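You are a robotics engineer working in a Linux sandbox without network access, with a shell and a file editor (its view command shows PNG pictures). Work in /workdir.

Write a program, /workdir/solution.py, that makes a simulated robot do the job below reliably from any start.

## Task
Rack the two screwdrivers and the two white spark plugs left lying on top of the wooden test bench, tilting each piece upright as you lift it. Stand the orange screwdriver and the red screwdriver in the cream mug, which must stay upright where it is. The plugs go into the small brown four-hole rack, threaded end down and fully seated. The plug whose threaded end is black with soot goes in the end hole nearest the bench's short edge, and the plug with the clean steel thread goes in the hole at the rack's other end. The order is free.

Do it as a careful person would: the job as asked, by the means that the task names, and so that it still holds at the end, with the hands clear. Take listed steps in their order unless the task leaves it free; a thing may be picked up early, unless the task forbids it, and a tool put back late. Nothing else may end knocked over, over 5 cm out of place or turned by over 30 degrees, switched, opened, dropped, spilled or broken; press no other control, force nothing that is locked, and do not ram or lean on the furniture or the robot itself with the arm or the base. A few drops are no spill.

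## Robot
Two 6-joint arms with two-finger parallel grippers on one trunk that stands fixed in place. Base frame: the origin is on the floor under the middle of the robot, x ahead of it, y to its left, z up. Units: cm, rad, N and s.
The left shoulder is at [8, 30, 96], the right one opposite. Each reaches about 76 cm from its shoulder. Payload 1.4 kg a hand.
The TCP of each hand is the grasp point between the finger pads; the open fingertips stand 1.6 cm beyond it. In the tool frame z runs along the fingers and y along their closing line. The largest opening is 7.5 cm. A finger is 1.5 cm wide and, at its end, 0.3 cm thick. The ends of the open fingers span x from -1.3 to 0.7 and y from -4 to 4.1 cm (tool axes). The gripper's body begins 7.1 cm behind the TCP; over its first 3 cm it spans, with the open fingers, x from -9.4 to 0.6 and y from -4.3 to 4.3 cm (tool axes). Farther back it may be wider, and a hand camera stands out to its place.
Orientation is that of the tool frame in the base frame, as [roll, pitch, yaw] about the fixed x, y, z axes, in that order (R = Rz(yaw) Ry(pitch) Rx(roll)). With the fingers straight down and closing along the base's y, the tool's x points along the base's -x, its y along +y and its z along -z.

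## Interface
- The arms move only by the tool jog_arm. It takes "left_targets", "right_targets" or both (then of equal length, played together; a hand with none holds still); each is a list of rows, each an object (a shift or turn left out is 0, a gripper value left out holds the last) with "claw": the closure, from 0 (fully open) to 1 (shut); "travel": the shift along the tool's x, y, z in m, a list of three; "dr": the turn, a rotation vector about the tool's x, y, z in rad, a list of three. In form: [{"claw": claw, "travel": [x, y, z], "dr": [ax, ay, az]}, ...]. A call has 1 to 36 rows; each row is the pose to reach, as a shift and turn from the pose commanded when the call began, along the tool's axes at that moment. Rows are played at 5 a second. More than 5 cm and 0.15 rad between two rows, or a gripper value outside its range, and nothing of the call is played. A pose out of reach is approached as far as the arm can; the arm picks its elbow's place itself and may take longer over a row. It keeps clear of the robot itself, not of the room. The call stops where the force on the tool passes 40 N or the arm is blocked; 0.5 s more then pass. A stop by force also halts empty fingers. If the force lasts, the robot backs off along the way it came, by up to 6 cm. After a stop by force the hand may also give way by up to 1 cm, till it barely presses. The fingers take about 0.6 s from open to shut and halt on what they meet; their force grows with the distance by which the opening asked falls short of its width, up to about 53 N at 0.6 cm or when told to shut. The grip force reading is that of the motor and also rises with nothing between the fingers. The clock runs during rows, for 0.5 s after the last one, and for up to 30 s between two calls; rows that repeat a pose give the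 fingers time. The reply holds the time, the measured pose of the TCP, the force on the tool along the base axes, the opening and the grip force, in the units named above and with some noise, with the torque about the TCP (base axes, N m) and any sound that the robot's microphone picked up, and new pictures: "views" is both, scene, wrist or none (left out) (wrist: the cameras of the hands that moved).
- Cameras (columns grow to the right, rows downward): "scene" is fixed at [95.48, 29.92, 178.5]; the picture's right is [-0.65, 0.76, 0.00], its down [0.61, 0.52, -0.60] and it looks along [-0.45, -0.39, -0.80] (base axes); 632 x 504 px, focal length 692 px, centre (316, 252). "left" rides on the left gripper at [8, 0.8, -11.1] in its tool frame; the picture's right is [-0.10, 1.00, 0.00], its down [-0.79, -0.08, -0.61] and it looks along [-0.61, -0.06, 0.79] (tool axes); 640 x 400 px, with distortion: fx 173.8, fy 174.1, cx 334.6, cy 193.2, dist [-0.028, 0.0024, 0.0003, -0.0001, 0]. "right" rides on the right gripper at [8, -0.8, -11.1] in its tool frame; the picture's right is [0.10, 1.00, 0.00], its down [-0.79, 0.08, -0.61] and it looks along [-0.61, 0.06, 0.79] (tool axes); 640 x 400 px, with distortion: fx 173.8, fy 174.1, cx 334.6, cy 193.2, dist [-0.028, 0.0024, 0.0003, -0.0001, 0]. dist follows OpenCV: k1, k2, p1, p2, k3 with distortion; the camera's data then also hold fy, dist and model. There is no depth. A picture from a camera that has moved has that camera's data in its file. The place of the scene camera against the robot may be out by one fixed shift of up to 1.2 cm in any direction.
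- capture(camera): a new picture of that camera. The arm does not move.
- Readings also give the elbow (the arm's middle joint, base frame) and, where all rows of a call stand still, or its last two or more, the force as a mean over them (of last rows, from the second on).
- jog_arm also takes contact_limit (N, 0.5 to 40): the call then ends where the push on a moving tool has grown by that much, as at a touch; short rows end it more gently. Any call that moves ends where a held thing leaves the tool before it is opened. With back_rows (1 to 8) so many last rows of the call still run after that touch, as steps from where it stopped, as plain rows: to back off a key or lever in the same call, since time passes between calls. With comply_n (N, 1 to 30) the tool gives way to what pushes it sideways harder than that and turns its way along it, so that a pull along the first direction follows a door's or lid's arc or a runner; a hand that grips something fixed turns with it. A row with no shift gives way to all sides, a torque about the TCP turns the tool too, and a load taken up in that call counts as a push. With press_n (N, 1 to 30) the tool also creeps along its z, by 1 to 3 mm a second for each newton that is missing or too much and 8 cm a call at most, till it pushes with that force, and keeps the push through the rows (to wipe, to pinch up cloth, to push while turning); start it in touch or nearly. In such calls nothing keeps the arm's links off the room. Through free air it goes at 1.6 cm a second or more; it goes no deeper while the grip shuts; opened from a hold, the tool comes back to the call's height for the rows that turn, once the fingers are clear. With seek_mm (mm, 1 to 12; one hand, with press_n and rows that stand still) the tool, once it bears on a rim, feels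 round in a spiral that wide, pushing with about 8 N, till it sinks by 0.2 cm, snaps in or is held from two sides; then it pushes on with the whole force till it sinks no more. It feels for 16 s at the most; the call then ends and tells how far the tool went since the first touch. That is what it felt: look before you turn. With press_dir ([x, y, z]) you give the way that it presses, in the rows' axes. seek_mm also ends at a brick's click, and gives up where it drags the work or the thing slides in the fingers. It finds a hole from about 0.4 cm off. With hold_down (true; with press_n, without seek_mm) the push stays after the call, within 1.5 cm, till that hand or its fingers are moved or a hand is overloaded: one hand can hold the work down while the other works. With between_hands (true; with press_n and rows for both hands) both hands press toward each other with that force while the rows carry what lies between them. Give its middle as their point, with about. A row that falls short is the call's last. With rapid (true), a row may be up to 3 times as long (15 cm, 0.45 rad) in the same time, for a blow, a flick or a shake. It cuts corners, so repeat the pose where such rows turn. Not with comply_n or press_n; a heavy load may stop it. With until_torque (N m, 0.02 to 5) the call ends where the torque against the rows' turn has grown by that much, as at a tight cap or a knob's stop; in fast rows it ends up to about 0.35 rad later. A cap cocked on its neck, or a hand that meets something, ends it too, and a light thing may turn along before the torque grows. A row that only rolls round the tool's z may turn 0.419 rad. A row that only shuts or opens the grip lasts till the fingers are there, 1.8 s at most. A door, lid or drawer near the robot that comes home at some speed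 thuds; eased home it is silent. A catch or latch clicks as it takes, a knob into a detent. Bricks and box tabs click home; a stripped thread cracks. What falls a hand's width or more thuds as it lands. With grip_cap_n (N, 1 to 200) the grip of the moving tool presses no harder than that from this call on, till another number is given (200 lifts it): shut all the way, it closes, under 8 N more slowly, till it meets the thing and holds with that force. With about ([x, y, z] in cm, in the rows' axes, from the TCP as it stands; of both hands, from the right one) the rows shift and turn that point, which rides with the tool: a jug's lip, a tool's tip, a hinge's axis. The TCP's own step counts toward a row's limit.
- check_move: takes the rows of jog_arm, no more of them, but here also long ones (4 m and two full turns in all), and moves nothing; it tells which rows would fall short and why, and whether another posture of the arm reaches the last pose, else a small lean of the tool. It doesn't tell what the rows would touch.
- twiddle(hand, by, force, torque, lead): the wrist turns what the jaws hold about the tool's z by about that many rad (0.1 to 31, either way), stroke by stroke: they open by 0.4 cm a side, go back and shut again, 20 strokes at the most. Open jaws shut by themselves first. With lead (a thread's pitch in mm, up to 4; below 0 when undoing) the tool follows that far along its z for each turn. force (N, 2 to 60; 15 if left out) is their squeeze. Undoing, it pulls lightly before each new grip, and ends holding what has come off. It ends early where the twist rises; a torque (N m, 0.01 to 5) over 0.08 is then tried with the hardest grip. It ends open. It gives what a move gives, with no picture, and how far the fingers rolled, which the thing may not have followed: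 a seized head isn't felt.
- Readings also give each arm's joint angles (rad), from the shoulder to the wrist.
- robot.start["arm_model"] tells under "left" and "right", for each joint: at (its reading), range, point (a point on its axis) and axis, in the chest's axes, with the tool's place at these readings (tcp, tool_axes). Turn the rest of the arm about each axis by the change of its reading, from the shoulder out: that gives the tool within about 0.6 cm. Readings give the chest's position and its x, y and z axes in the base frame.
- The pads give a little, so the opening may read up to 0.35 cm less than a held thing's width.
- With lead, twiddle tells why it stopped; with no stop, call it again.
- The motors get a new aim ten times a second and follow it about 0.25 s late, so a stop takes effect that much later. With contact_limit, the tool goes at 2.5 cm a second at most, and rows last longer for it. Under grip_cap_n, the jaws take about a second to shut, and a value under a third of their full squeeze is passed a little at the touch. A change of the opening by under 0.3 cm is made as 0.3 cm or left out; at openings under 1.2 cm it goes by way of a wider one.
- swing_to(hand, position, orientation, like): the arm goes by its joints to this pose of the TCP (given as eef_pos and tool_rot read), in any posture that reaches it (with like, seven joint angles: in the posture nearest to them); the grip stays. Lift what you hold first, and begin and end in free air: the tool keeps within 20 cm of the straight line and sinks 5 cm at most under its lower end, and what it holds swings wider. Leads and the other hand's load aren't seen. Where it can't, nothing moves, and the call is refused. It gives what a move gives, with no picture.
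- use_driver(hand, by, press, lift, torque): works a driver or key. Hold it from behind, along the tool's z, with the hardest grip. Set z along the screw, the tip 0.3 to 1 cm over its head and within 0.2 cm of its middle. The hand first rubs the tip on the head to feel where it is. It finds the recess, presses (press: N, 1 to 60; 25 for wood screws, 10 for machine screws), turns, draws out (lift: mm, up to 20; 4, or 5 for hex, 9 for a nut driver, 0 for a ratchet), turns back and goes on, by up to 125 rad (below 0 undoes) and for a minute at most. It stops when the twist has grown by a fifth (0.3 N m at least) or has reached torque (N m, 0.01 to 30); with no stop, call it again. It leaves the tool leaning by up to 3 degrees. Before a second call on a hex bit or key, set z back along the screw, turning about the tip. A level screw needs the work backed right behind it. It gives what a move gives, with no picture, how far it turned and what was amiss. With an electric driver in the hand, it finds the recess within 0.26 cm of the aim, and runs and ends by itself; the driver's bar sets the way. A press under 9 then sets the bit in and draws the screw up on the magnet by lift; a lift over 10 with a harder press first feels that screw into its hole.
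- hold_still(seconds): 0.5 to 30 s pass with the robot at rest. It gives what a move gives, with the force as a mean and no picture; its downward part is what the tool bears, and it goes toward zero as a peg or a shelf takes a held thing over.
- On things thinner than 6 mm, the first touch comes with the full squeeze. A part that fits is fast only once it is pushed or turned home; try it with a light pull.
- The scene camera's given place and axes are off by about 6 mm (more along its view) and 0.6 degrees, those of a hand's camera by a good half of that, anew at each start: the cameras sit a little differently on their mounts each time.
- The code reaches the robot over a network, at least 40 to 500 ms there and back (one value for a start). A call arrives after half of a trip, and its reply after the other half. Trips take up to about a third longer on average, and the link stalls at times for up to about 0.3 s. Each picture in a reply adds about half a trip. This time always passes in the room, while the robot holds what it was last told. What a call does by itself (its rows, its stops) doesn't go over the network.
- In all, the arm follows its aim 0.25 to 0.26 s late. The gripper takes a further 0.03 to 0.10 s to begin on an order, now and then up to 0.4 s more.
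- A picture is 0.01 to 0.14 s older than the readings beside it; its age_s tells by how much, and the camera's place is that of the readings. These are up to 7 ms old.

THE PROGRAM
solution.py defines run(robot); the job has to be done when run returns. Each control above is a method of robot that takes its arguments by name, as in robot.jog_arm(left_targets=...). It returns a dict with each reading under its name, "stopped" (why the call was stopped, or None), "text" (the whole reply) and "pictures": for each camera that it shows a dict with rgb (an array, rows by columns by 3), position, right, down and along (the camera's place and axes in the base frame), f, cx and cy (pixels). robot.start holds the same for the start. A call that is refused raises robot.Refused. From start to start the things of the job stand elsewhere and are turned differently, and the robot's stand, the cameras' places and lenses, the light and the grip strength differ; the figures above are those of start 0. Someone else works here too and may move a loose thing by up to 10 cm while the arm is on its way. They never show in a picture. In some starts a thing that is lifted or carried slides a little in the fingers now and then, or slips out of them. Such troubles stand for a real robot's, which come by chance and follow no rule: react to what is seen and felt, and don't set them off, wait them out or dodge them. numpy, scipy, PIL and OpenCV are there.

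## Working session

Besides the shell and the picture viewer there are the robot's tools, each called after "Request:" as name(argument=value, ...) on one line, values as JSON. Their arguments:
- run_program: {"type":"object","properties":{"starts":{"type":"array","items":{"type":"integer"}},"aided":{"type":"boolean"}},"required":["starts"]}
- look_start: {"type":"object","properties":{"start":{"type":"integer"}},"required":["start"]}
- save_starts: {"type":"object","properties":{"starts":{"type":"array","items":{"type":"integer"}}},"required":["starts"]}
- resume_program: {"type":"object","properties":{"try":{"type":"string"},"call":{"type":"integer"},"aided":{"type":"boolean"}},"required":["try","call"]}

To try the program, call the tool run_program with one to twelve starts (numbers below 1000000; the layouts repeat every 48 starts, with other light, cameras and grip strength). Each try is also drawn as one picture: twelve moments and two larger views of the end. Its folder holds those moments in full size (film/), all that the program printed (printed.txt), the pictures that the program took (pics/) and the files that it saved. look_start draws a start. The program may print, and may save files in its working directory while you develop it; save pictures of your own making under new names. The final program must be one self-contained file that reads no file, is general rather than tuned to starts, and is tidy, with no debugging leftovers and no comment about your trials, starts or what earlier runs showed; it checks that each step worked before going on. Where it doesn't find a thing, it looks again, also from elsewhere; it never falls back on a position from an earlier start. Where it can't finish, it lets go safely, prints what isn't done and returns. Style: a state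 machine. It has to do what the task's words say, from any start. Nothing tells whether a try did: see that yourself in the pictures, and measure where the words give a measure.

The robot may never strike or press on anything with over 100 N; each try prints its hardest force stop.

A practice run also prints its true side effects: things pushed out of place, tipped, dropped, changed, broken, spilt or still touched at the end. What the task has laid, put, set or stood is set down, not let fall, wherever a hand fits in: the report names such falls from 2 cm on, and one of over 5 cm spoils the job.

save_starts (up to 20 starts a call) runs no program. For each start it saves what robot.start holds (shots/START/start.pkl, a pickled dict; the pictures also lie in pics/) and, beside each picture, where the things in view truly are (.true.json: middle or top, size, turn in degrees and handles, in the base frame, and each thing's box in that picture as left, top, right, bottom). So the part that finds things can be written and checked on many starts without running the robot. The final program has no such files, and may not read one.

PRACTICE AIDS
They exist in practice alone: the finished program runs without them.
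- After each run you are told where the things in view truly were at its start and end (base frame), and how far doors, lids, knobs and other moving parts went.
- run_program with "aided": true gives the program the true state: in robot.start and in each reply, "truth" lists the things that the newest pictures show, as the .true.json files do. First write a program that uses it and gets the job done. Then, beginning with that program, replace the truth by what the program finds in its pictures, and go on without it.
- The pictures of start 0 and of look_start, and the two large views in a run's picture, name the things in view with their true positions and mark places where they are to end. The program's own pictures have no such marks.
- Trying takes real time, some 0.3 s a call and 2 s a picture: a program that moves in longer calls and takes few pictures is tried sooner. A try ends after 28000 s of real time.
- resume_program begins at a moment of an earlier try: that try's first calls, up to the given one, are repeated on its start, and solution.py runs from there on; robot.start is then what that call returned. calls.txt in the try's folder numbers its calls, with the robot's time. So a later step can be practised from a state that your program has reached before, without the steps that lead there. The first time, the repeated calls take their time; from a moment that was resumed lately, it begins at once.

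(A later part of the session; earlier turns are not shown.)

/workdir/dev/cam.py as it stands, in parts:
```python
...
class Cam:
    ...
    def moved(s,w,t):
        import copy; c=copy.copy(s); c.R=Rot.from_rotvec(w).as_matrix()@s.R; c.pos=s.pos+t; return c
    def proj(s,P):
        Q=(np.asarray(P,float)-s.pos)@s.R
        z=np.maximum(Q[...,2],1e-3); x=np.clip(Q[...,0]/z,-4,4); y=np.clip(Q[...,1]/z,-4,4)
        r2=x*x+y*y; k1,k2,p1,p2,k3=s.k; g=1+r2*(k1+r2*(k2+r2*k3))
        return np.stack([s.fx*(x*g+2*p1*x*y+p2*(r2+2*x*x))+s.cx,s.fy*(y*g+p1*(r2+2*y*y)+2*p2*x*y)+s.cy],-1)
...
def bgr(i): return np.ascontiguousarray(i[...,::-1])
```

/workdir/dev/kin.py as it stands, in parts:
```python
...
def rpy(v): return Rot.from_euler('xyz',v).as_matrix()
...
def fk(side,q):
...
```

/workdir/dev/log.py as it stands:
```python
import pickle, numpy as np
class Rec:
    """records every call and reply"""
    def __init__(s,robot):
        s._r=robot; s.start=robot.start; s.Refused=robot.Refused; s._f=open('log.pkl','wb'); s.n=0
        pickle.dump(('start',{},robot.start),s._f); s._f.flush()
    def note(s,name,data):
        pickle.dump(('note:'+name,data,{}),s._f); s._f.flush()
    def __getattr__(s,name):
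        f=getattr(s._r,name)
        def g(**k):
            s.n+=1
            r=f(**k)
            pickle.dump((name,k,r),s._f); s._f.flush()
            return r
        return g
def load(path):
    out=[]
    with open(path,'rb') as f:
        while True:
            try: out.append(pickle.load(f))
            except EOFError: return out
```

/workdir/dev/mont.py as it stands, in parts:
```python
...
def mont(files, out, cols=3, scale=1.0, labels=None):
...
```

Request:
run_program(starts=[0,3,17,26], aided=true)

```text
start 0: the program ran to its end; ended at 123 s after 142 calls; force stops 0; side effects: none; picture: runs/004_start0/film.png
truly, at the start (base frame, cm): spare spark plug middle [57.0, -11.0, 87.0], turned 1.0 degrees; fourth plug rack hole top [64.5, 7.0, 87.2], turned 0.0 degrees; short screwdriver middle [49.6, -16.5, 87.3], turned 88.0 degrees; mug middle [78.5, -12.6, 90.7], turned 107.0 degrees; short screwdriver middle [52.8, -28.6, 87.3], turned 140.0 degrees; fouled spark plug middle [45.0, -9.1, 87.0], turned 0.0 degrees; first plug rack hole top [49.5, 7.0, 87.2], turned 0.0 degrees; plug tester blast button middle [51.0, 27.2, 91.2], slid to -0.0 (shut 0.0, open 0.5); plug tester power switch middle [59.0, 25.9, 90.0], turned to -0.0 degrees (shut 0.0, open 50.0); plug tester spark button middle [67.0, 27.2, 91.2], slid to -0.0 (shut 0.0, open 0.5); hitch ball middle [72.0, 18.0, 91.4], turned 0.0 degrees
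truly, at the end (base frame, cm): spare spark plug middle [57.0, -11.0, 87.0], turned 1.0 degrees; fourth plug rack hole top [64.5, 7.0, 87.2], turned 0.0 degrees; short screwdriver middle [49.6, -16.5, 87.3], turned 88.0 degrees; mug middle [78.5, -12.6, 90.7], turned 107.0 degrees; short screwdriver middle [52.8, -28.6, 87.3], turned 140.0 degrees; fouled spark plug middle [45.0, -9.1, 87.0], turned 0.0 degrees; first plug rack hole top [49.5, 7.0, 87.2], turned 0.0 degrees; plug tester blast button middle [51.0, 27.2, 91.2], slid to -0.0 (shut 0.0, open 0.5); plug tester power switch middle [59.0, 25.9, 90.0], turned to -0.0 degrees (shut 0.0, open 50.0)
truly, parts that move: plug tester blast button slides from 0 (shut) to 5 (open) mm: -0 at the start, -0 to -0 on the way, -0 at the end; plug tester power switch turns from 0 (shut) to 50 (open) degrees: -0 at the start, -0 to -0 on the way, -0 at the end; plug tester spark button slides from 0 (shut) to 5 (open) mm: -0 at the start, -0 to -0 on the way, -0 at the end; lamp tester power switch turns from 0 (shut) to 50 (open) degrees: -0 at the start, -0 to -0 on the way, -0 at the end; lamp tester circuit dial turns from 0 (shut) to 135 (open) degrees: 0 at the start, 0 to 0 on the way, 0 at the end
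9  0.65 1.29 0.34 2.41 0.57] [-0.001  0.014 -0.005  0.006 -0.011  0.004]
right 21 [ 76.5 -11.2 105.2] [ 0.26  1.01  0.72 -0.05  1.58  0.  ] [ 0.002 -0.012  0.    -0.007  0.006  0.004]
right 22 [49.9 -7.9 95.6] [0.52 0.86 0.69 1.4  1.95 1.12] [-0.     0.01   0.011 -0.006 -0.006  0.   ]
left 1 [43.7 -3.3 95.2] [ 0.75  0.57  1.25  0.8   1.51 -0.6 ] [0.003 0.001 0.011 0.001 0.002 0.006]
left 2 [49.5  7.  98.9] [ 0.33  0.22  1.9   0.    1.01 -0.32] [ 0.003  0.012 -0.006 -0.001  0.003 -0.003]
left 3 [ 66.4  -3.1 105. ] [ 0.54  0.77  1.28 -0.5   1.71 -0.  ] [ 0.001 -0.015  0.01   0.005  0.001 -0.007]
left 4 [48.8 -6.2 95.6] [ 0.87  0.92  0.72  1.19  1.89 -1.74] [-0.    -0.009  0.008 -0.007 -0.006  0.005]
left 5 [64.5  7.  99.9] [0.4  0.7  1.13 0.26 1.69 0.07] [-0.001  0.015 -0.005  0.005  0.007 -0.005]
left 6 [ 65.2  -3.6 105. ] [ 0.67  0.87  1.03 -0.26  2.25  0.05] [ 0.001 -0.012  0.006  0.013 -0.006  0.007]
left 7 [42.6 -8.5 96.1] [ 0.85  0.82  0.77  1.28  1.43 -1.69] [-0.     0.01   0.003 -0.001 -0.001  0.005]
left 8 [49.5  7.  98.3] [ 0.34  0.2   1.98 -0.13  1.06 -0.25] [ 0.003  0.014 -0.016  0.016  0.011 -0.008]
left 9 [ 60.1  -2.4 105. ] [0.7  0.68 1.18 0.01 2.27 0.2 ] [-0.    -0.016  0.015 -0.011 -0.007 -0.006]
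left 10 [47.7 -4.7 94.5] [ 0.8   1.    0.52  1.46  1.67 -2.01] [-0.001  0.003 -0.02   0.007  0.006  0.005]
left 11 [64.5  7.  98.7] [ 0.25  0.79  1.03  0.33  1.02 -0.33] [-0.002  0.018 -0.017  0.011  0.009 -0.004]
left 12 [ 65.1  -0.4 105. ] [ 0.6   0.77  1.1  -0.09  2.14  0.11] [ 0.005  0.023 -0.01   0.017 -0.001 -0.007]
left 13 [44.3 -5.1 96.4] [ 0.7   0.72  0.95  1.08  1.2  -1.1 ] [ 0.001  0.014  0.008 -0.002  0.005  0.004]
left 14 [49.5  7.  99.7] [0.71 0.45 1.43 0.64 2.47 0.83] [-0.003  0.015 -0.011  0.015 -0.008 -0.001]
left 15 [ 57.7   1.6 105. ] [0.73 0.83 0.77 0.66 2.64 0.63] [-0.003 -0.006 -0.003  0.004 -0.004  0.004]
left 16 [43.5 -2.3 97.5] [0.62 0.9  0.55 1.38 1.32 0.11] [ 0.003 -0.01   0.011 -0.015  0.004  0.007]
left 17 [64.5  7.  99.3] [0.43 0.68 1.23 0.13 1.82 0.13] [-0.001  0.016 -0.014  0.011 -0.003 -0.003]
left 18 [ 63.    0.5 105. ] [ 0.53  0.59  1.38 -0.21  1.77  0.04] [-0.001  0.016 -0.014  0.015  0.     0.007]
left 20 [ 49.5   7.  100.1] [0.7  0.37 1.56 0.47 2.39 0.67] [-0.001  0.013 -0.005  0.004 -0.007 -0.   ]
left 21 [ 66.1  -5.1 105. ] [ 0.41  0.98  0.68  0.15  1.02 -0.13] [-0.001 -0.01   0.001 -0.001  0.005  0.002]
left 22 [45.  -3.3 96.4] [ 0.9   0.8   0.89  1.22  1.92 -1.44] [ 0.003  0.008  0.007 -0.003 -0.003  0.002]

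start 3: the program ran to its end; ended at 184 s after 150 calls; force stops 0; side effects: none; picture: runs/004_start3/film.png
truly, at the start (base frame, cm): spare spark plug middle [57.0, -1.0, 87.0], turned 1.0 degrees; fourth plug rack hole top [64.5, 17.0, 87.2], turned 0.0 degrees; short screwdriver middle [49.6, -6.5, 87.3], turned 88.0 degrees; mug middle [67.2, 6.0, 90.7], turned -70.0 degrees; short screwdriver middle [58.2, -14.3, 87.3], turned -76.0 degrees; fouled spark plug middle [45.0, 0.9, 87.0], turned 0.0 degrees; first plug rack hole top [49.5, 17.0, 87.2], turned 0.0 degrees; plug tester blast button middle [51.0, 37.2, 91.2], slid to -0.0 (shut 0.0, open 0.5); plug tester power switch middle [59.0, 35.9, 90.0], turned to -0.0 degrees (shut 0.0, open 50.0); plug tester spark button middle [67.0, 37.2, 91.2], slid to -0.0 (shut 0.0, open 0.5); hitch ball middle [72.0, 28.0, 91.4], turned 0.0 degrees; test bench spark plug drawer middle [70.0, -3.7, 73.8], slid to 0.0 (shut 0.0, open 35.9)
truly, at the end (base frame, cm): spare spark plug middle [57.0, -1.0, 87.0], turned 1.0 degrees; fourth plug rack hole top [64.5, 17.0, 87.2], turned 0.0 degrees; short screwdriver middle [49.6, -6.5, 87.3], turned 88.0 degrees; mug middle [67.2, 6.0, 90.7], turned -70.0 degrees; short screwdriver middle [58.2, -14.3, 87.3], turned -76.0 degrees; fouled spark plug middle [45.0, 0.9, 87.0], turned 0.0 degrees; first plug rack hole top [49.5, 17.0, 87.2], turned 0.0 degrees; plug tester blast button middle [51.0, 37.2, 91.2], slid to -0.0 (shut 0.0, open 0.5); plug tester power switch middle [59.0, 35.9, 90.0], turned to -0.0 degrees (shut 0.0, open 50.0)
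truly, parts that move: plug tester blast button slides from 0 (shut) to 5 (open) mm: -0 at the start, -0 to -0 on the way, -0 at the end; plug tester power switch turns from 0 (shut) to 50 (open) degrees: -0 at the start, -0 to -0 on the way, -0 at the end; plug tester spark button slides from 0 (shut) to 5 (open) mm: -0 at the start, -0 to -0 on the way, -0 at the end; test bench spark plug drawer slides from 0 (shut) to 359 (open) mm: 0 at the start, 0 to 0 on the way, 0 at the end; test bench lamp drawer slides from 0 (shut) to 359 (open) mm: 0 at the start, 0 to 0 on the way, 0 at the end; lamp tester power switch turns from 0 (shut) to 50 (open) degrees: -0 at the start, -0 to -0 on the way, -0 at the end; lamp tester circuit dial turns from 0 (shut) to 135 (open) degrees: 0 at the start, 0 to 0 on the way, 0 at the end
4  0.75  1.35 -0.6   1.75 -0.01] [-0.     0.016 -0.009  0.007  0.003  0.004]
right 22 [ 52.2 -15.2  94.5] [ 0.34  0.5   1.38  0.77  1.48 -0.74] [-0.002  0.022  0.001  0.003  0.004  0.004]
left 1 [42.7  1.2 95.7] [ 0.63  0.73  0.91  1.23  1.39 -0.28] [ 0.002 -0.001 -0.002 -0.003  0.006  0.007]
left 2 [ 49.5  17.  100. ] [0.58 0.64 1.11 1.35 2.68 1.52] [-0.     0.013 -0.004  0.007 -0.01  -0.002]
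left 3 [ 63.5   5.6 107.7] [ 0.6   0.66  1.26 -0.24  2.42  0.09] [-0.003 -0.009 -0.008  0.003  0.006  0.007]
left 4 [42.5 -3.7 96.6] [0.83 0.85 0.68 1.29 1.87 0.19] [-0.001  0.001 -0.008  0.002  0.004 -0.003]
left 5 [49.5 17.  99.5] [ 0.26 -0.01  2.17 -0.16  1.49 -0.04] [ 0.     0.01  -0.008  0.006  0.005  0.004]
left 6 [ 65.6   4.8 106.3] [ 0.25  0.84  0.77  0.37  0.89 -0.27] [ 0.002 -0.012  0.009 -0.01   0.006  0.006]
left 7 [43.2  5.4 95.6] [0.62 0.58 1.16 1.1  1.67 0.04] [-0.003  0.011  0.007 -0.006 -0.013 -0.006]
left 8 [49.5 17.  99.5] [0.49 0.2  1.78 0.39 2.28 0.6 ] [-0.     0.008  0.001 -0.003 -0.008 -0.008]
left 9 [ 64.    5.7 108.5] [ 0.32  0.51  1.49 -0.37  1.27 -0.02] [ 0.001 -0.015  0.008  0.007  0.004  0.001]
left 10 [44.6  6.9 94.2] [ 0.5   0.62  1.15  1.11  1.38 -0.37] [-0.002  0.008  0.015 -0.01  -0.008  0.003]
left 11 [49.5 17.  99. ] [ 0.38  0.03  2.13 -0.1   1.84  0.14] [ 0.003  0.012 -0.014  0.015 -0.004 -0.002]
left 12 [ 64.2   5.5 105.4] [ 0.29  0.68  1.06  0.24  1.08 -0.2 ] [ 0.003 -0.01   0.004 -0.006  0.007  0.007]
left 13 [44.5  4.7 95.6] [0.48 0.7  0.98 1.24 1.47 0.69] [-0.003  0.007  0.017 -0.017 -0.008 -0.004]
left 14 [49.5 17.  96.8] [0.41 0.14 1.97 0.14 1.99 0.32] [ 0.001  0.012 -0.009  0.011 -0.005  0.004]
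left 15 [ 61.4   7.1 105.3] [ 0.65  0.72  1.4  -0.65  2.7  -0.09] [-0.001 -0.016  0.013  0.006 -0.011  0.008]
left 16 [45.5 -6.  96.1] [0.77 0.85 0.72 1.1  1.76 0.36] [ 0.    -0.013  0.007 -0.008  0.003 -0.001]
left 17 [49.5 17.  97.4] [0.54 0.34 1.67 0.56 2.51 0.91] [ 0.002  0.018 -0.009  0.009 -0.005 -0.001]
left 18 [ 64.6   7.8 110.6] [ 0.25  0.64  0.96  0.31  1.09 -0.16] [ 0.    -0.007  0.009 -0.007  0.006  0.002]
left 19 [50.   1.9 95.1] [0.51 0.67 1.1  1.08 1.62 1.96] [-0.001 -0.006 -0.001 -0.004 -0.005 -0.002]
left 20 [ 49.5  17.  100.1] [0.5  0.24 1.69 0.51 2.32 0.68] [ 0.002  0.011 -0.008  0.008 -0.007  0.008]
left 21 [ 64.2   8.4 107.8] [ 0.61  0.81  1.21 -0.68  2.7  -0.2 ] [-0.001 -0.017  0.012  0.    -0.01   0.001]
left 22 [47.8  5.7 96.9] [ 0.46  0.68  0.97  1.11  1.32 -0.22] [ 0.002  0.017 -0.007  0.003  0.004  0.003]

start 17: the program ran to its end; ended at 164 s after 154 calls; force stops 0; side effects: none; picture: runs/004_start17/film.png
truly, at the start (base frame, cm): spare spark plug middle [57.0, -6.0, 87.0], turned 1.0 degrees; fourth plug rack hole top [64.5, 12.0, 87.2], turned 0.0 degrees; short screwdriver middle [49.6, -11.5, 87.3], turned 88.0 degrees; mug middle [70.7, -16.5, 90.7], turned -136.0 degrees; short screwdriver middle [52.4, -23.0, 87.3], turned 68.0 degrees; fouled spark plug middle [45.0, -4.1, 87.0], turned 0.0 degrees; first plug rack hole top [49.5, 12.0, 87.2], turned 0.0 degrees; plug tester power switch middle [59.0, 30.9, 90.0], turned to -0.0 degrees (shut 0.0, open 50.0); plug tester spark button middle [67.0, 32.2, 91.2], slid to -0.0 (shut 0.0, open 0.5); hitch ball middle [72.0, 23.0, 91.4], turned 0.0 degrees; test bench lamp drawer middle [70.0, -8.7, 63.3], slid to 0.0 (shut 0.0, open 35.9)
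truly, at the end (base frame, cm): spare spark plug middle [57.0, -6.0, 87.0], turned 1.0 degrees; fourth plug rack hole top [64.5, 12.0, 87.2], turned 0.0 degrees; short screwdriver middle [49.6, -11.5, 87.3], turned 88.0 degrees; mug middle [70.7, -16.5, 90.7], turned -136.0 degrees; short screwdriver middle [52.4, -23.0, 87.3], turned 68.0 degrees; fouled spark plug middle [45.0, -4.1, 87.0], turned 0.0 degrees; first plug rack hole top [49.5, 12.0, 87.2], turned 0.0 degrees; plug tester power switch middle [59.0, 30.9, 90.0], turned to -0.0 degrees (shut 0.0, open 50.0)
truly, parts that move: plug tester power switch turns from 0 (shut) to 50 (open) degrees: -0 at the start, -0 to -0 on the way, -0 at the end; plug tester spark button slides from 0 (shut) to 5 (open) mm: -0 at the start, -0 to -0 on the way, -0 at the end; test bench lamp drawer slides from 0 (shut) to 359 (open) mm: 0 at the start, 0 to 0 on the way, 0 at the end; lamp tester power switch turns from 0 (shut) to 50 (open) degrees: -0 at the start, -0 to -0 on the way, -0 at the end; plug tester blast button slides from 0 (shut) to 5 (open) mm: -0 at the start, -0 to -0 on the way, -0 at the end; lamp tester circuit dial turns from 0 (shut) to 135 (open) degrees: 0 at the start, 0 to 0 on the way, 0 at the end
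.3 106.3] [ 0.45  0.71  1.48 -0.88  2.62 -0.23] [-0.002 -0.017 -0.     0.002 -0.006  0.003]
right 22 [ 48.3 -19.8  94.2] [0.28 0.61 1.17 1.15 1.76 0.33] [ 0.004  0.005  0.004 -0.003  0.005 -0.004]
left 1 [43.8  0.6 96.7] [ 0.71  0.56  1.19  1.13  1.45 -1.61] [ 0.002 -0.003  0.009 -0.005  0.003  0.005]
left 2 [49.5 12.  98.7] [ 0.47  0.08  2.13 -0.2   1.81  0.11] [ 0.003  0.013 -0.007  0.004 -0.    -0.004]
left 3 [ 68.  -13.1 105.5] [ 0.57  1.17  0.55 -0.21  1.39  0.01] [-0.003 -0.008  0.01  -0.014  0.009  0.007]
left 4 [46.9  2.8 95.4] [0.57 0.56 1.24 0.87 1.67 0.65] [-0.003  0.01  -0.008  0.008 -0.008 -0.004]
left 5 [49.5 12.  99.7] [0.67 0.78 0.9  1.49 2.69 1.59] [-0.004 -0.015  0.009 -0.002 -0.009  0.   ]
left 6 [ 67.2 -12.7 110.6] [ 0.66  1.09  0.6  -0.29  1.78 -0.03] [ 0.003 -0.017  0.002  0.     0.006  0.007]
left 7 [42.7  3.  97.9] [0.72 0.61 1.05 1.16 1.83 0.04] [-0.001  0.014 -0.007  0.008 -0.006 -0.004]
left 8 [64.5 12.  97.5] [0.31 0.67 1.24 0.24 1.62 0.03] [-0.005 -0.007 -0.014  0.012  0.003  0.003]
left 9 [ 64.9 -15.  108.3] [ 0.59  1.1   0.55 -0.11  1.31  0.01] [ 0.005 -0.012  0.011 -0.005 -0.     0.007]
left 10 [42.7 -1.1 94.4] [0.64 0.85 0.76 1.3  1.49 0.45] [-0.002  0.006  0.001  0.002 -0.003 -0.004]
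left 11 [49.5 12.  99.1] [0.53 0.15 1.92 0.12 2.04 0.31] [ 0.002  0.013 -0.007  0.005 -0.003  0.005]
left 12 [ 60.4   0.6 105. ] [ 0.63  0.55  1.6  -0.56  2.1   0.01] [-0.001 -0.012  0.006  0.004 -0.002  0.002]
left 13 [46.8 -4.7 97.1] [0.7  0.87 0.65 1.14 1.57 0.06] [-0.004 -0.018  0.019 -0.016 -0.002 -0.007]
left 14 [49.5 12.  99. ] [0.59 0.17 1.96 0.02 2.25 0.39] [ 0.001  0.012 -0.004  0.005 -0.006 -0.003]
left 15 [ 59.  -0. 105.] [ 0.78  0.83  1.17 -0.48  2.83 -0.04] [-0.002 -0.014  0.009  0.024 -0.006  0.02 ]
left 16 [50.6 -1.4 94.9] [ 0.82  1.07  0.49  1.39  2.03 -1.55] [-0.003  0.005 -0.001 -0.     0.004  0.004]
left 17 [49.5 12.  98.6] [0.6  0.22 1.89 0.12 2.32 0.48] [ 0.002  0.011 -0.005  0.002 -0.01  -0.007]
left 18 [ 66.5 -13.1 106.4] [ 0.7   1.1   0.71 -0.35  1.93 -0.04] [-0.004 -0.018  0.013  0.003  0.003  0.002]
left 19 [51.1  2.4 94.6] [ 0.66  0.64  1.22  0.93  1.69 -1.96] [0.003 0.022 0.004 0.005 0.004 0.002]
left 20 [49.5 12.  97.9] [ 0.24  0.17  1.95  0.06  1.03 -0.34] [-0.001  0.006 -0.003  0.002  0.004 -0.006]
left 21 [ 66.7 -13.9 108.3] [ 0.55  1.15  0.6  -0.37  1.23  0.06] [-0.001 -0.012  0.004 -0.001 -0.005 -0.002]
left 22 [48.  -4.1 97.3] [ 0.66  0.89  0.6   1.21  1.3  -0.83] [-0.002  0.014  0.008 -0.004 -0.004  0.002]

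start 26: the program ran to its end; ended at 138 s after 126 calls; force stops 0; side effects: none; picture: runs/004_start26/film.png
truly, at the start (base frame, cm): spare spark plug middle [57.0, -21.0, 87.0], turned 1.0 degrees; fourth plug rack hole top [64.5, -3.0, 87.2], turned 0.0 degrees; short screwdriver middle [49.6, -26.5, 87.3], turned 88.0 degrees; mug middle [81.5, -15.8, 90.7], turned 46.0 degrees; short screwdriver middle [56.6, -37.3, 87.3], turned -48.0 degrees; fouled spark plug middle [45.0, -19.1, 87.0], turned 0.0 degrees; first plug rack hole top [49.5, -3.0, 87.2], turned 0.0 degrees; plug tester blast button middle [51.0, 17.2, 91.2], slid to -0.0 (shut 0.0, open 0.5); plug tester power switch middle [59.0, 15.9, 90.0], turned to -0.0 degrees (shut 0.0, open 50.0); plug tester spark button middle [67.0, 17.2, 91.2], slid to -0.0 (shut 0.0, open 0.5); test bench spark plug drawer middle [70.0, -23.7, 73.8], slid to 0.0 (shut 0.0, open 35.9)
truly, at the end (base frame, cm): spare spark plug middle [57.0, -21.0, 87.0], turned 1.0 degrees; fourth plug rack hole top [64.5, -3.0, 87.2], turned 0.0 degrees; short screwdriver middle [49.6, -26.5, 87.3], turned 88.0 degrees; mug middle [81.5, -15.8, 90.7], turned 46.0 degrees; short screwdriver middle [56.6, -37.3, 87.3], turned -48.0 degrees; fouled spark plug middle [45.0, -19.1, 87.0], turned 0.0 degrees; first plug rack hole top [49.5, -3.0, 87.2], turned 0.0 degrees; plug tester blast button middle [51.0, 17.2, 91.2], slid to -0.0 (shut 0.0, open 0.5); plug tester power switch middle [59.0, 15.9, 90.0], turned to -0.0 degrees (shut 0.0, open 50.0)
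truly, parts that move: plug tester blast button slides from 0 (shut) to 5 (open) mm: -0 at the start, -0 to -0 on the way, -0 at the end; plug tester power switch turns from 0 (shut) to 50 (open) degrees: -0 at the start, -0 to -0 on the way, -0 at the end; plug tester spark button slides from 0 (shut) to 5 (open) mm: -0 at the start, -0 to -0 on the way, -0 at the end; test bench spark plug drawer slides from 0 (shut) to 359 (open) mm: 0 at the start, 0 to 0 on the way, 0 at the end; lamp tester power switch turns from 0 (shut) to 50 (open) degrees: -0 at the start, -0 to -0 on the way, -0 at the end; lamp tester circuit dial turns from 0 (shut) to 135 (open) degrees: 0 at the start, 0 to 0 on the way, 0 at the end
.014  0.008 -0.006 -0.006]
right 16 [ 57.8 -26.   96.7] [ 0.06  0.9   0.58  1.26  1.47 -0.2 ] [ 0.002  0.012  0.027 -0.01   0.005  0.004]
right 17 [ 64.5  -3.  100.2] [ 0.39  0.72  1.16  0.12  1.4  -0.08] [ 0.004  0.019 -0.014  0.002  0.002 -0.006]
right 18 [ 75.6 -13.2 107.3] [ 0.17  0.91  0.94 -0.3   1.26  0.01] [ 0.    -0.012  0.01  -0.002  0.008 -0.007]
right 19 [ 45.2 -24.4  97.4] [-0.    0.36  1.44  1.23  1.49  1.6 ] [ 0.001  0.011 -0.004  0.007 -0.005 -0.006]
right 20 [64.5 -3.  97.8] [ 0.37  0.76  1.17  0.11  1.27 -0.15] [ 0.001 -0.016  0.009  0.003  0.003  0.006]
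right 21 [ 75.6 -14.9 108.1] [0.26 0.94 0.7  0.07 1.76 0.03] [-0.001 -0.009  0.008 -0.003 -0.007 -0.004]
right 22 [ 47.3 -12.3  94.3] [ 0.58  0.73  1.03  1.48  1.8  -1.91] [-0.001  0.005 -0.003  0.001 -0.005  0.002]
left 2 [64.5 -3.  99.9] [0.64 1.09 0.46 0.55 2.17 0.32] [ 0.005  0.     0.008  0.006 -0.003 -0.005]
left 3 [ 61.9 -15.  105. ] [ 0.78  0.97  0.92 -0.34  2.01 -0.01] [ 0.001  0.025 -0.003 -0.001  0.007  0.005]
left 5 [ 49.5  -3.  100.1] [ 0.67  0.34  1.71 -0.01  1.67  0.05] [ 0.002  0.017 -0.004 -0.016  0.01  -0.005]
left 6 [ 60.5  -8.8 105. ] [ 0.56  0.7   1.29 -0.32  1.33 -0.02] [ 0.001 -0.011  0.01   0.009  0.006  0.007]
left 7 [ 42.3 -11.4  96.3] [0.81 0.82 0.79 0.99 1.55 0.47] [-0.002 -0.002 -0.002  0.003 -0.013 -0.009]
left 8 [49.5 -3.  99.7] [0.85 0.52 1.43 0.31 2.4  0.54] [-0.003  0.012 -0.007  0.001 -0.01  -0.007]
left 9 [ 58.5 -12.7 105. ] [ 0.91  1.17  0.53 -0.16  2.7  -0.03] [-0.003 -0.013  0.004  0.029 -0.006  0.017]
left 11 [49.5 -3.  98.7] [0.79 0.45 1.56 0.17 2.13 0.35] [ 0.004  0.015 -0.008 -0.008  0.007 -0.001]
left 12 [ 57.3 -20.  105. ] [ 0.93  1.15  0.57 -0.18  2.33 -0.02] [-0.001 -0.014  0.012  0.017 -0.007  0.012]
left 14 [64.5 -3.  98.4] [ 0.41  0.99  0.71  0.38  1.09 -0.25] [ 0.001  0.014 -0.006 -0.011  0.009  0.002]
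left 15 [ 57.5 -10.4 105. ] [ 0.61  0.65  1.54 -0.69  1.38  0.01] [-0.     0.017 -0.008  0.002 -0.008 -0.007]
left 17 [49.5 -3.  98.9] [ 0.61  0.35  1.76 -0.08  1.44 -0.06] [-0.001  0.013 -0.004 -0.014 -0.011  0.004]
left 18 [ 63.8 -13.2 105. ] [ 0.76  1.03  0.81 -0.3   2.12 -0.01] [-0.003 -0.012  0.005  0.011 -0.004 -0.002]
left 20 [49.5 -3.  96.9] [ 0.62  0.39  1.71  0.    1.47 -0.06] [ 0.003  0.013  0.001 -0.02   0.005  0.002]
left 21 [ 57.  -11.5 105. ] [0.81 0.77 1.01 0.1  2.12 0.16] [-0.001 -0.007 -0.002  0.002 -0.004 -0.003]
left 22 [ 44.8 -11.7  96.8] [ 1.01  0.98  0.6   1.26  1.98 -1.88] [-0.002 -0.004 -0.009  0.007  0.002  0.006]
```

```bash
cd /workdir; cat >> dev/log.py <<'E'
def frames(path):
    """(index, side, picture, last reading)"""
    L=load(path+'/log.pkl'); out=[]; last=L[0][2]
    for i,(n,k,r) in enumerate(L):
        if 'time' in r: last=r
        for c,p in r.get('pictures',{}).items(): out.append((i,c,p,last))
    return out
E
python3 - <<'E'
import sys; sys.path.insert(0,'dev')
from cam import *; from log import *; from mont import mont
ims=[];lab=[]
for run,idx in [('004_start3',[4+22+1,4+22+4,4+22+13]),('004_start17',[4+1,4+22+7,4+2]),('004_start26',[4+1,4+4,4+2])]:
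    F=frames('runs/'+run)
    for j in idx: ims.append(bgr(F[j][2]['rgb'])); lab.append(f'{run} {j} {F[j][1]}')
mont(ims,'dev/m1.png',3,1,lab)
E
```

```text
(no output)
```

View /workdir/dev/m1.png

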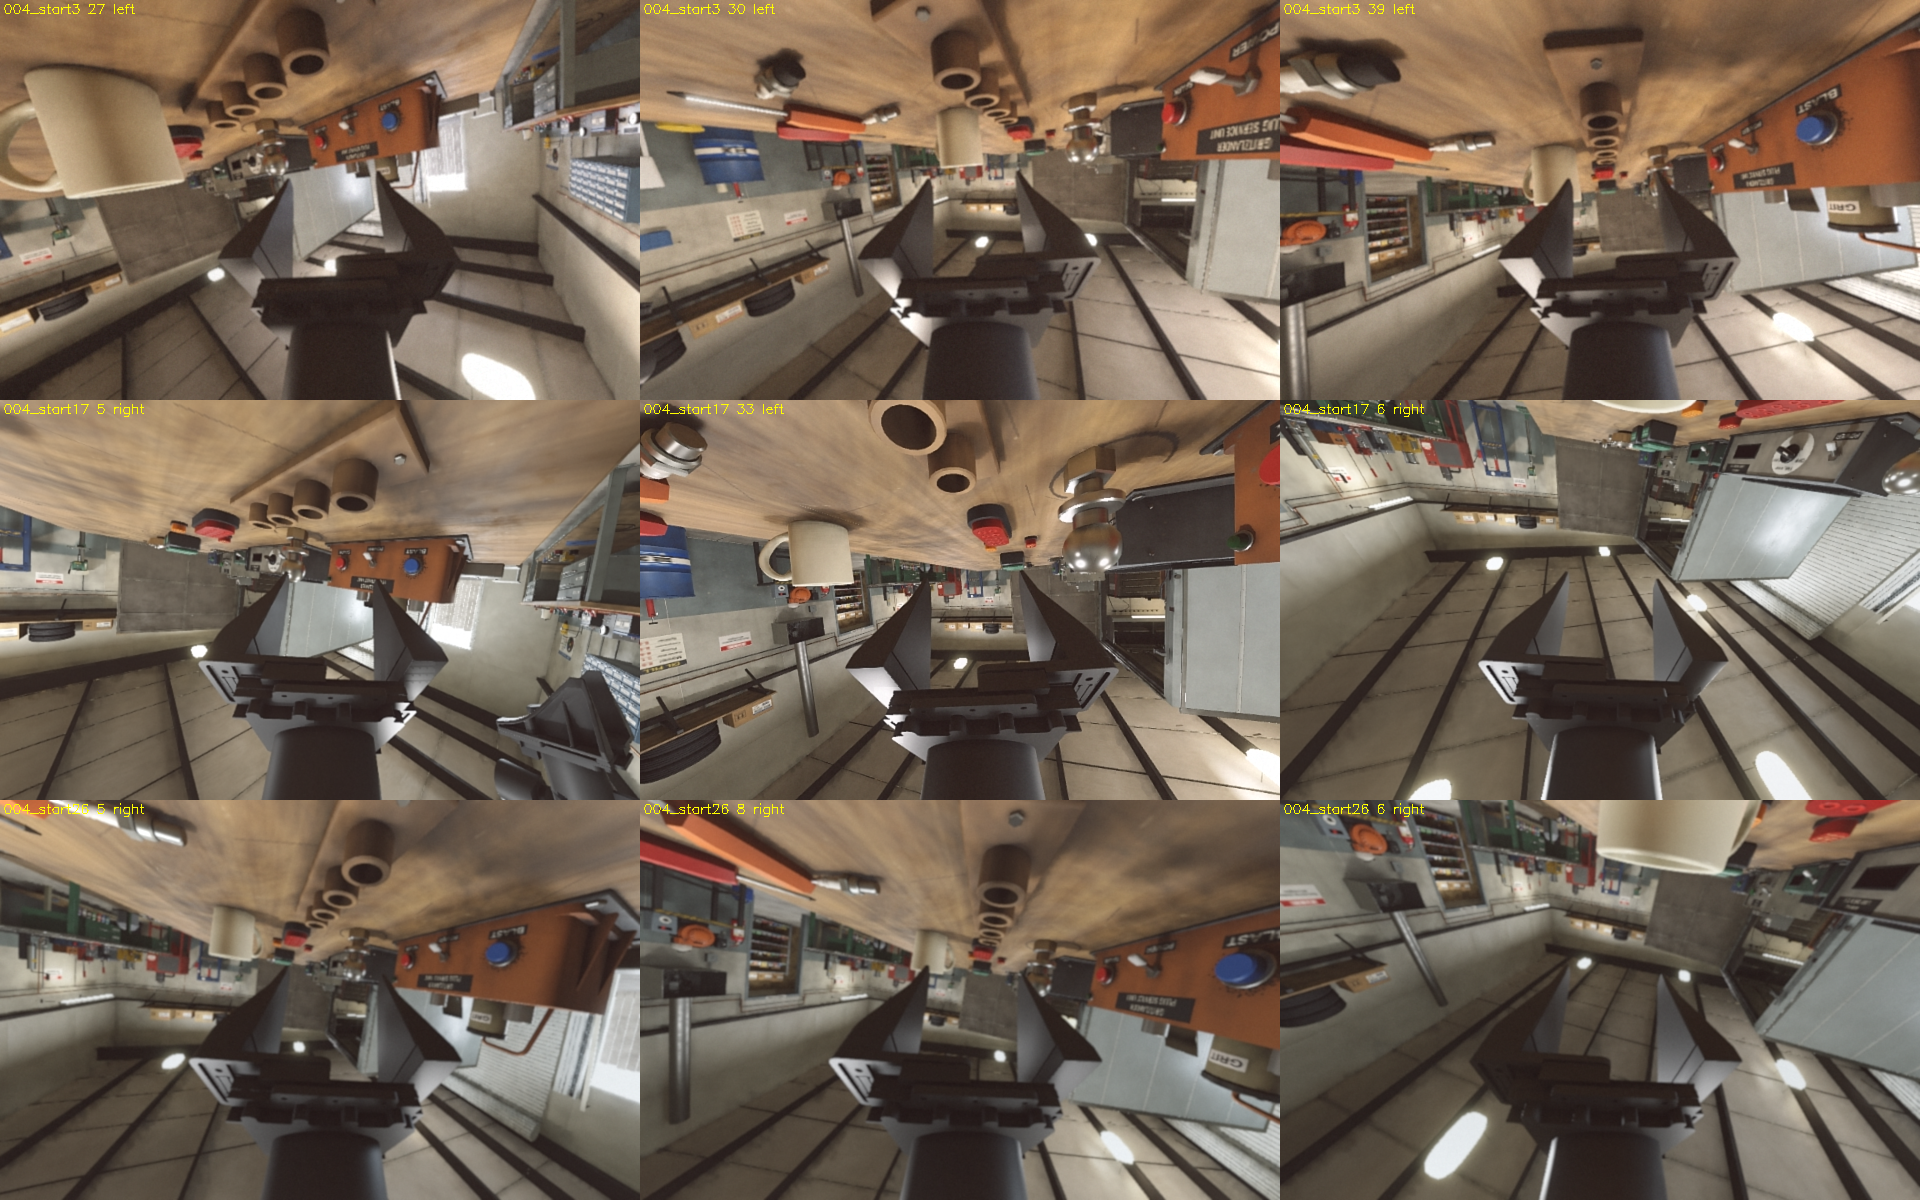

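```bash
cd /workdir; cat > dev/reg.py <<'E'
from cam import *
BENCH=86.0
RES=0.2; X0,X1,Y0,Y1=30.,100.,-50.,40.
GX,GY=np.meshgrid(np.arange(X0,X1,RES),np.arange(Y0,Y1,RES),indexing='ij')
GRID=np.stack([GX,GY,np.full_like(GX,BENCH)],-1)
BANDS=[(0.8,3.0),(0.4,1.5),(0.17,0.8)]
def blur(a,s): return cv2.GaussianBlur(a,(0,0),s)
HANDMASK=np.zeros((400,640),np.uint8)
cv2.fillPoly(HANDMASK,[np.array([(280,160),(390,160),(470,250),(470,300),(420,400),(245,400),(190,300),(190,250)])],1)
def grain(cam,wrist,dbg=None):
    """band-passed wood texture on the bench plane"""
    uv=cam.proj(GRID).astype(np.float32); h,w=cam.rgb.shape[:2]
    Q=(GRID-cam.pos)@cam.R
    ok=(Q[...,2]>0.4*np.linalg.norm(Q,axis=-1))&(uv[...,0]>1)&(uv[...,0]<w-2)&(uv[...,1]>1)&(uv[...,1]<h-2)
    img=cam.rgb.astype(np.float32)
    d=np.linalg.norm(GRID-cam.pos,axis=-1); hgt=cam.pos[2]-BENCH
    foot=d*d/hgt/cam.fx*(Q[...,2]/d)
    def rm(i): return cv2.remap(i,uv[...,0],uv[...,1],cv2.INTER_LINEAR)
    t=np.clip(RES/foot/3-0.3,0,1)[...,None].astype(np.float32)
    o=rm(img)*(1-t)+rm(blur(img,1.3))*t
    if wrist: ok&=cv2.remap(HANDMASK,uv[...,0],uv[...,1],cv2.INTER_NEAREST)==0
    L=np.log(o+4); lum=L.mean(2); S=blur(L,1.0)
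    u=S[...,0]-S[...,1]; v=S[...,1]-S[...,2]
    wood=ok&(u>0.08)&(u<0.5)&(v>0.08)&(v<0.65)&(o.max(2)<250)&(S.mean(2)>3.6)
    g=np.hypot(*np.gradient(blur(lum,0.8)))
    wood&=cv2.dilate((g>0.075).astype(np.uint8),np.ones((5,5)))==0
    wood=cv2.morphologyEx(wood.astype(np.uint8),cv2.MORPH_OPEN,np.ones((7,7)))
    wood=cv2.erode(wood,np.ones((3,3))).astype(np.float32)
    C=np.dstack([lum,L[...,0]-L[...,2]])*wood[...,None]
    def sm(s): return blur(C,s/RES)/(blur(wood,s/RES)[...,None]+1e-4)
    out=[]
    for lo,hi in BANDS:
        F=(sm(lo)-sm(hi))*wood[...,None]
        e=blur(F*F,2.5*hi/RES)/(blur(wood,2.5*hi/RES)[...,None]+1e-4)
        F=np.clip(F/np.sqrt(e+0.004**2),-2.5,2.5)
        W=wood*np.clip(1.5-foot/(lo*3.5),0,1)
        out.append((F.astype(np.float32),W.astype(np.float32)))
    return out
class Map:
    def __init__(s,cam):
        s.L=[]
        for F,W in grain(cam,False):
            gx,gy=np.gradient(F,RES,axis=(0,1))
            m=cv2.erode((W>0).astype(np.uint8),np.ones((3,3)))[...,None]
            s.L.append((np.dstack([F,W]).astype(np.float32),(np.dstack([gx,gy])*m).astype(np.float32)))
CH=[(0.6,1.0),(1.0,0.8),(1.0,0.3)]
def samples(cam,G,lv,n):
    F,W=G[lv]; idx=np.flatnonzero(W>0.2)
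    if len(idx)>n: idx=np.random.default_rng(0).choice(idx,n,replace=False)
    rays=(GRID.reshape(-1,3)[idx]-cam.pos)@cam.R
    return rays,F.reshape(-1,2)[idx],W.ravel()[idx],np.count_nonzero(W>0.2)*RES*RES
def refine(M,lv,S,Rs,ps,R0,p0,info,iters):
    """batched Gauss-Newton; error state = (rotvec about camera, shift), prior information matrix info"""
    rays,f,w,area=S; A,B=M.L[lv]; cw=np.array(CH[lv]); K=len(Rs)
    dof=area/(BANDS[lv][0]*5)**2/max(len(w),1)
    for it in range(iters+1):
        d=rays@Rs.transpose(0,2,1); dz=np.minimum(d[...,2],-0.3); t=(BENCH-ps[:,2:3])/dz
        r=d*t[...,None]; P=ps[:,None]+r
        a=((P[...,1]-Y0)/RES).astype(np.float32); b=((P[...,0]-X0)/RES).astype(np.float32)
        m=cv2.remap(A,a,b,cv2.INTER_LINEAR); ww=(w*m[...,2])[...,None]*cw
        x=np.hstack([Rot.from_matrix(Rs@R0.T).as_rotvec(),ps-p0])
        num=(ww*f*m[...,:2]).sum((1,2)); ncc=num/np.sqrt((ww*f*f).sum((1,2))*(ww*m[...,:2]**2).sum((1,2))+1e-9)
        z=ncc*np.sqrt(ww.sum((1,2))*dof)
        g=cv2.remap(B,a,b,cv2.INTER_LINEAR); gx,gy=g[...,:2],g[...,2:]
        gz=-(gx*(d[...,0]/dz)[...,None]+gy*(d[...,1]/dz)[...,None])
        rx_,ry_,rz_=r[...,0:1],r[...,1:2],r[...,2:3]
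        J=np.stack([ry_*gz-rz_*gy,rz_*gx-rx_*gz,rx_*gy-ry_*gx,gx,gy,gz],-1).reshape(K,-1,6)
        rho=np.clip(ncc,0.3,1)[:,None,None]
        e=(f-rho*m[...,:2]).reshape(K,-1); k=(ww.reshape(K,-1)*dof)/(1+e*e/4)
        Jk=J*k[...,None]; H=Jk.transpose(0,2,1)@J*rho*0.8
        if it==iters: break
        step=np.linalg.solve(H+info,((Jk*e[...,None]).sum(1)-x@info)[...,None])[...,0]
        Rs=Rot.from_rotvec(step[:,:3]).as_matrix()@Rs; ps=ps+step[:,3:]
    return Rs,ps,ncc,z,np.einsum('ki,ij,kj->k',x,info,x),H
def register(M,cam,tcp,sr=0.05,st=0.8,verbose=False):
    l=cam.pos-tcp; T=np.eye(6); T[3:,:3]=-np.array([[0,-l[2],l[1]],[l[2],0,-l[0]],[-l[1],l[0],0]])
    cov=T@np.diag([sr]*3+[st]*3)**2@T.T; info=np.linalg.inv(cov)
    G=grain(cam,True)
    rng=np.random.default_rng(1); X=rng.normal(size=(60,6))@np.linalg.cholesky(cov).T; X[0]=0
    Rs=Rot.from_rotvec(X[:,:3]).as_matrix()@cam.R; ps=cam.pos+X[:,3:]
    for lv,n,keep,iters in [(0,500,14,10),(1,1500,4,8),(2,5000,1,8)]:
        S=samples(cam,G,lv,n)
        if len(S[0])<100: return None
        Rs,ps,ncc,z,pr,H=refine(M,lv,S,Rs,ps,cam.R,cam.pos,info,iters)
        o=np.argsort(-(z*abs(z)-pr))[:keep]; Rs,ps=Rs[o],ps[o]
        if verbose: print(lv,round(S[3]),ncc[o][:4].round(2),z[o][:4].round(1),pr[o][:4].round(1))
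    c=cam.moved(np.zeros(3),np.zeros(3)); c.R,c.pos=Rs[0],ps[0]
    G=grain(c,True); S=samples(c,G,2,8000)
    if len(S[0])<100: return None
    Rs,ps,ncc,z,pr,H=refine(M,2,S,Rs,ps,cam.R,cam.pos,info,8)
    c.R,c.pos=Rs[0],ps[0]
    return c,ncc[0],z[0],np.linalg.inv(H[0]+info)
E
python3 - <<'E'
import sys,time; sys.path.insert(0,'dev')
from reg import *; from log import *; from mont import mont
np.set_printoptions(suppress=True,linewidth=200)
F=frames('runs/004_start0'); M=Map(Cam(F[3][2]))
for j in range(4,26):
    i,side,p,r=F[j]; cam=Cam(p); tcp=np.array(r[side+'_eef_pos']); t=time.time()
    o=register(M,cam,tcp)
    if o is None: print(j,None); continue
    c,ncc,z,C=o; dR=c.R@cam.R.T
    print(j,side,'ncc %.2f z %.1f'%(ncc,z),np.degrees(Rot.from_matrix(dR).as_rotvec()).round(1),(c.pos+dR@(tcp-cam.pos)-tcp).round(2),np.degrees(np.sqrt(np.diag(C)[:3])).round(1),np.sqrt(np.diag(C)[3:]).round(2),'%.1fs'%(time.time()-t))
E
```

```text
4 right ncc 0.67 z 24.7 [ 0.6  4.  -1.9] [ 0.1  -2.25 -0.35] [0.2 0.1 0.1] [0.06 0.08 0.06] 0.7s
5 right ncc 0.74 z 24.5 [-1.3  3.4  0.4] [ 0.59 -2.37 -1.6 ] [0.  0.1 0.1] [0.04 0.06 0.05] 0.7s
6 right ncc 0.20 z 0.7 [-0.7 -0.6 -0.7] [ 0.   -0.12  0.09] [2.3 1.5 2. ] [0.76 1.04 0.99] 0.7s
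7 right ncc 0.71 z 21.8 [ 0.6  4.2 -1.3] [-0.19 -1.97 -0.67] [0.  0.2 0.1] [0.06 0.04 0.05] 0.7s
8 right ncc 0.76 z 22.8 [-1.4  3.   0.5] [ 0.79 -2.47 -1.55] [0.1 0.1 0.1] [0.04 0.07 0.05] 0.7s
9 None
10 right ncc 0.68 z 25.0 [-0.7  3.7 -1.9] [ 0.09 -2.36 -0.34] [0.1 0.1 0.1] [0.04 0.05 0.03] 0.7s
11 right ncc 0.11 z 2.4 [-0.9 -0.4 -1.1] [ 0.75  0.96 -1.06] [0.2 0.3 0.3] [0.13 0.17 0.14] 0.7s
12 right ncc 0.16 z 1.4 [-3.3  2.6 -0.5] [ 0.23 -0.26  0.26] [0.9 1.3 1.5] [0.69 0.89 0.85] 0.7s
13 right ncc 0.63 z 23.9 [-0.1  4.  -2. ] [-0.31 -2.16 -0.69] [0.1 0.1 0.1] [0.05 0.06 0.06] 0.7s
14 right ncc 0.69 z 24.0 [-1.3  3.9  0.3] [ 0.38 -2.33 -1.72] [0.1 0.1 0.1] [0.04 0.06 0.04] 0.7s
15 right ncc 0.00 z 0.0 [0. 0. 0.] [0. 0. 0.] [2.9 2.9 2.9] [0.9  1.02 1.01] 0.7s
16 right ncc 0.72 z 25.7 [ 0.5  4.  -1.7] [ 0.09 -2.   -0.35] [0.1 0.1 0.1] [0.06 0.05 0.05] 0.7s
17 right ncc 0.78 z 22.0 [-1.3  2.7  0.3] [ 0.8  -2.42 -1.32] [0.1 0.1 0.2] [0.05 0.09 0.05] 0.7s
18 None
19 right ncc 0.69 z 22.3 [ 0.9  3.3 -1.8] [-0.01 -2.12 -0.43] [0.2 0.1 0.1] [0.06 0.08 0.06] 0.7s
20 right ncc 0.72 z 26.0 [-1.2  3.8  0.3] [ 0.36 -2.32 -1.57] [0.1 0.1 0.1] [0.04 0.06 0.04] 0.7s
21 right ncc 0.00 z 0.0 [0. 0. 0.] [0. 0. 0.] [2.9 2.9 2.9] [0.89 1.01 1.02] 0.7s
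22 right ncc 0.66 z 21.8 [ 0.8  3.2 -2.1] [ 0.04 -2.11 -0.33] [0.2 0.1 0.1] [0.06 0.1  0.06] 0.7s
23 right ncc 0.33 z 10.0 [ 2.1  4.3 -0.5] [-0.66 -2.15  0.07] [0.1 0.2 0.2] [0.07 0.12 0.08] 0.7s
24 right ncc 0.00 z 0.0 [0. 0. 0.] [ 0. -0.  0.] [2.9 2.9 2.9] [0.89 1.04 0.99] 0.6s
25 right ncc 0.74 z 23.6 [-0.   3.4 -1.7] [ 0.06 -2.58 -0.63] [0.1 0.1 0.1] [0.06 0.06 0.06] 0.7s
```

```bash
cd /workdir; cat > dev/an1.py <<'E'
import sys,time; sys.path.insert(0,'/workdir/dev')
from reg import *; from log import *
out={}
for run in ['004_start0','004_start3','004_start17','004_start26']:
    F=frames('runs/'+run); M=Map(Cam(F[3][2])); res=[]
    for side in ['right','left']:
        idx=[j for j in range(len(F)) if F[j][1]==side]; got={}
        for ps in range(2):
            for j in idx:
                if j in got: continue
                i,_,p,r=F[j]; cam=Cam(p); tcp=np.array(r[side+'_eef_pos']); c0=cam; t0=tcp
                if got:
                    w=np.median([g[0] for g in got.values()],0); t=np.median([g[1] for g in got.values()],0)
                    c0=cam.moved(w,t+Rot.from_rotvec(w).apply(cam.pos-tcp)-(cam.pos-tcp)); t0=tcp+t
                o=register(M,c0,t0,0.04 if got else 0.05,0.8 if got else 1.3)
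                if o is None or o[1]<0.45 or o[2]<9: continue
                c,ncc,z,C=o; dR=c.R@cam.R.T
                got[j]=(Rot.from_matrix(dR).as_rotvec(),c.pos+dR@(tcp-cam.pos)-tcp)
                res.append(dict(j=j,side=side,w=got[j][0],t=got[j][1],tcp=tcp,R=rpy(r[side+'_tool_rot']),q=np.delete(r[side+'_joint angles'],2),C=C,ncc=ncc,z=z,pos=c.pos,cR=c.R))
        print(run,side,len(got),'of',len(idx),'min ncc',min(r['ncc'] for r in res if r['side']==side).round(2),'missing',[j for j in idx if j not in got])
    out[run]=res
pickle.dump(out,open('dev/meas.pkl','wb'))
E
python3 dev/an1.py
cat > dev/an2.py <<'E'
import sys; sys.path.insert(0,'/workdir/dev')
from cam import *
np.set_printoptions(suppress=True,linewidth=200)
D=pickle.load(open('dev/meas.pkl','rb'))
def jac(side,q):
    p,R,_=fk(side,q); J=np.zeros((6,6))
    for i in range(6):
        d=q.copy(); d[i]+=1e-5; p2,R2,_=fk(side,d); J[:3,i]=Rot.from_matrix(R2@R.T).as_rotvec()/1e-5; J[3:,i]=(p2-p)/1e-5
    return J
def sk(l): return np.array([[0,-l[2],l[1]],[l[2],0,-l[0]],[-l[1],l[0],0]])
if __name__=='__main__':
  for run,res in D.items():
    A=[];y=[]
    for r in res:
        a=np.zeros((6,6+24)); k=6+12*(r['side']=='left')
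        a[:3,:3]=np.eye(3); a[3:,:3]=-sk(r['tcp']-[55,0,86]); a[3:,3:6]=np.eye(3)
        a[:,k:k+6]=jac(r['side'],r['q']); a[:3,k+6:k+9]=r['R']; a[3:,k+9:k+12]=r['R']
        A.append(a); y.append(np.r_[r['w'],r['t']])
    A=np.array(A); y=np.array(y); s=np.array([.005]*3+[.15]*3)
    pr=np.r_[[.01]*3,[1.2]*3,[.04]*6,[.006]*3,[.3]*3,[.04]*6,[.006]*3,[.3]*3]
    Aw=(A/s[:,None]).reshape(-1,30); x=np.linalg.solve(Aw.T@Aw+np.diag(pr**-2),Aw.T@(y/s).ravel())
    e=y-A@x
    print(run,'rms deg',np.degrees(e[:,:3]).std(0).round(2),'cm',e[:,3:].std(0).round(2))
    print('  map',np.degrees(x[:3]).round(2),x[3:6].round(2))
    for k in (6,18): print('  dq',np.degrees(x[k:k+6]).round(2),'cam',np.degrees(x[k+6:k+9]).round(2),x[k+9:k+12].round(2))
E
python3 dev/an2.py
```

```text
004_start0 right 16 of 23 min ncc 0.59 missing [6, 9, 12, 15, 18, 21, 24]
004_start0 left 20 of 22 min ncc 0.5 missing [28, 31]
004_start3 right 15 of 23 min ncc 0.55 missing [6, 9, 12, 15, 17, 18, 21, 24]
004_start3 left 17 of 23 min ncc 0.47 missing [28, 31, 34, 37, 40, 46]
004_start17 right 19 of 23 min ncc 0.5 missing [6, 12, 18, 24]
004_start17 left 16 of 23 min ncc 0.7 missing [28, 31, 34, 37, 40, 43, 46]
004_start26 right 19 of 23 min ncc 0.5 missing [6, 9, 18, 21]
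004_start26 left 11 of 17 min ncc 0.65 missing [27, 29, 32, 34, 36, 38]
004_start0 rms deg [0.14 0.2  0.22] cm [0.12 0.14 0.1 ]
  map [ 0.05 -0.63  0.4 ] [ 1.13 -1.01 -0.33]
  dq [-1.2   0.69 -0.32  3.99 -1.35  1.32] cam [-0.45  0.12  0.04] [-0.25 -0.08 -0.41]
  dq [ 0.15  0.58 -0.38  2.95 -0.62  2.42] cam [-0.02  0.31 -0.07] [-0.13  0.11  0.06]
004_start3 rms deg [0.3  0.35 0.33] cm [0.15 0.18 0.09]
  map [-0.17 -0.88 -0.55] [ 0.45 -1.05  0.35]
  dq [ 0.42  1.85 -2.18  3.21 -0.85 -1.02] cam [ 0.03 -0.19 -0.02] [ 0.6  -0.03 -0.8 ]
  dq [-1.53  0.58  0.16  3.55 -1.24 -1.07] cam [0.23 0.12 0.01] [ 0.37  0.16 -0.56]
004_start17 rms deg [0.17 0.2  0.2 ] cm [0.11 0.09 0.07]
  map [ 0.05 -0.92 -0.  ] [-0.76  0.13  0.8 ]
  dq [ 0.33  1.64 -0.86  3.09  2.61 -1.33] cam [-0.1   0.22 -0.05] [ 0.45  0.23 -0.3 ]
  dq [-0.25  1.03  0.47  0.95 -1.53  0.32] cam [-0.04  0.03 -0.02] [-0.07  0.13  0.31]
004_start26 rms deg [0.29 0.46 0.33] cm [0.19 0.25 0.24]
  map [-0.21 -0.77  1.4 ] [0.45 2.34 0.79]
  dq [-1.4   1.67 -0.93  2.87  0.48 -0.86] cam [-0.08  0.15 -0.03] [-0.2   0.08  0.16]
  dq [ 0.74  1.09  0.01 -0.48 -0.7   1.16] cam [ 0.13 -0.03 -0.05] [-0.57  0.28  0.03]
```

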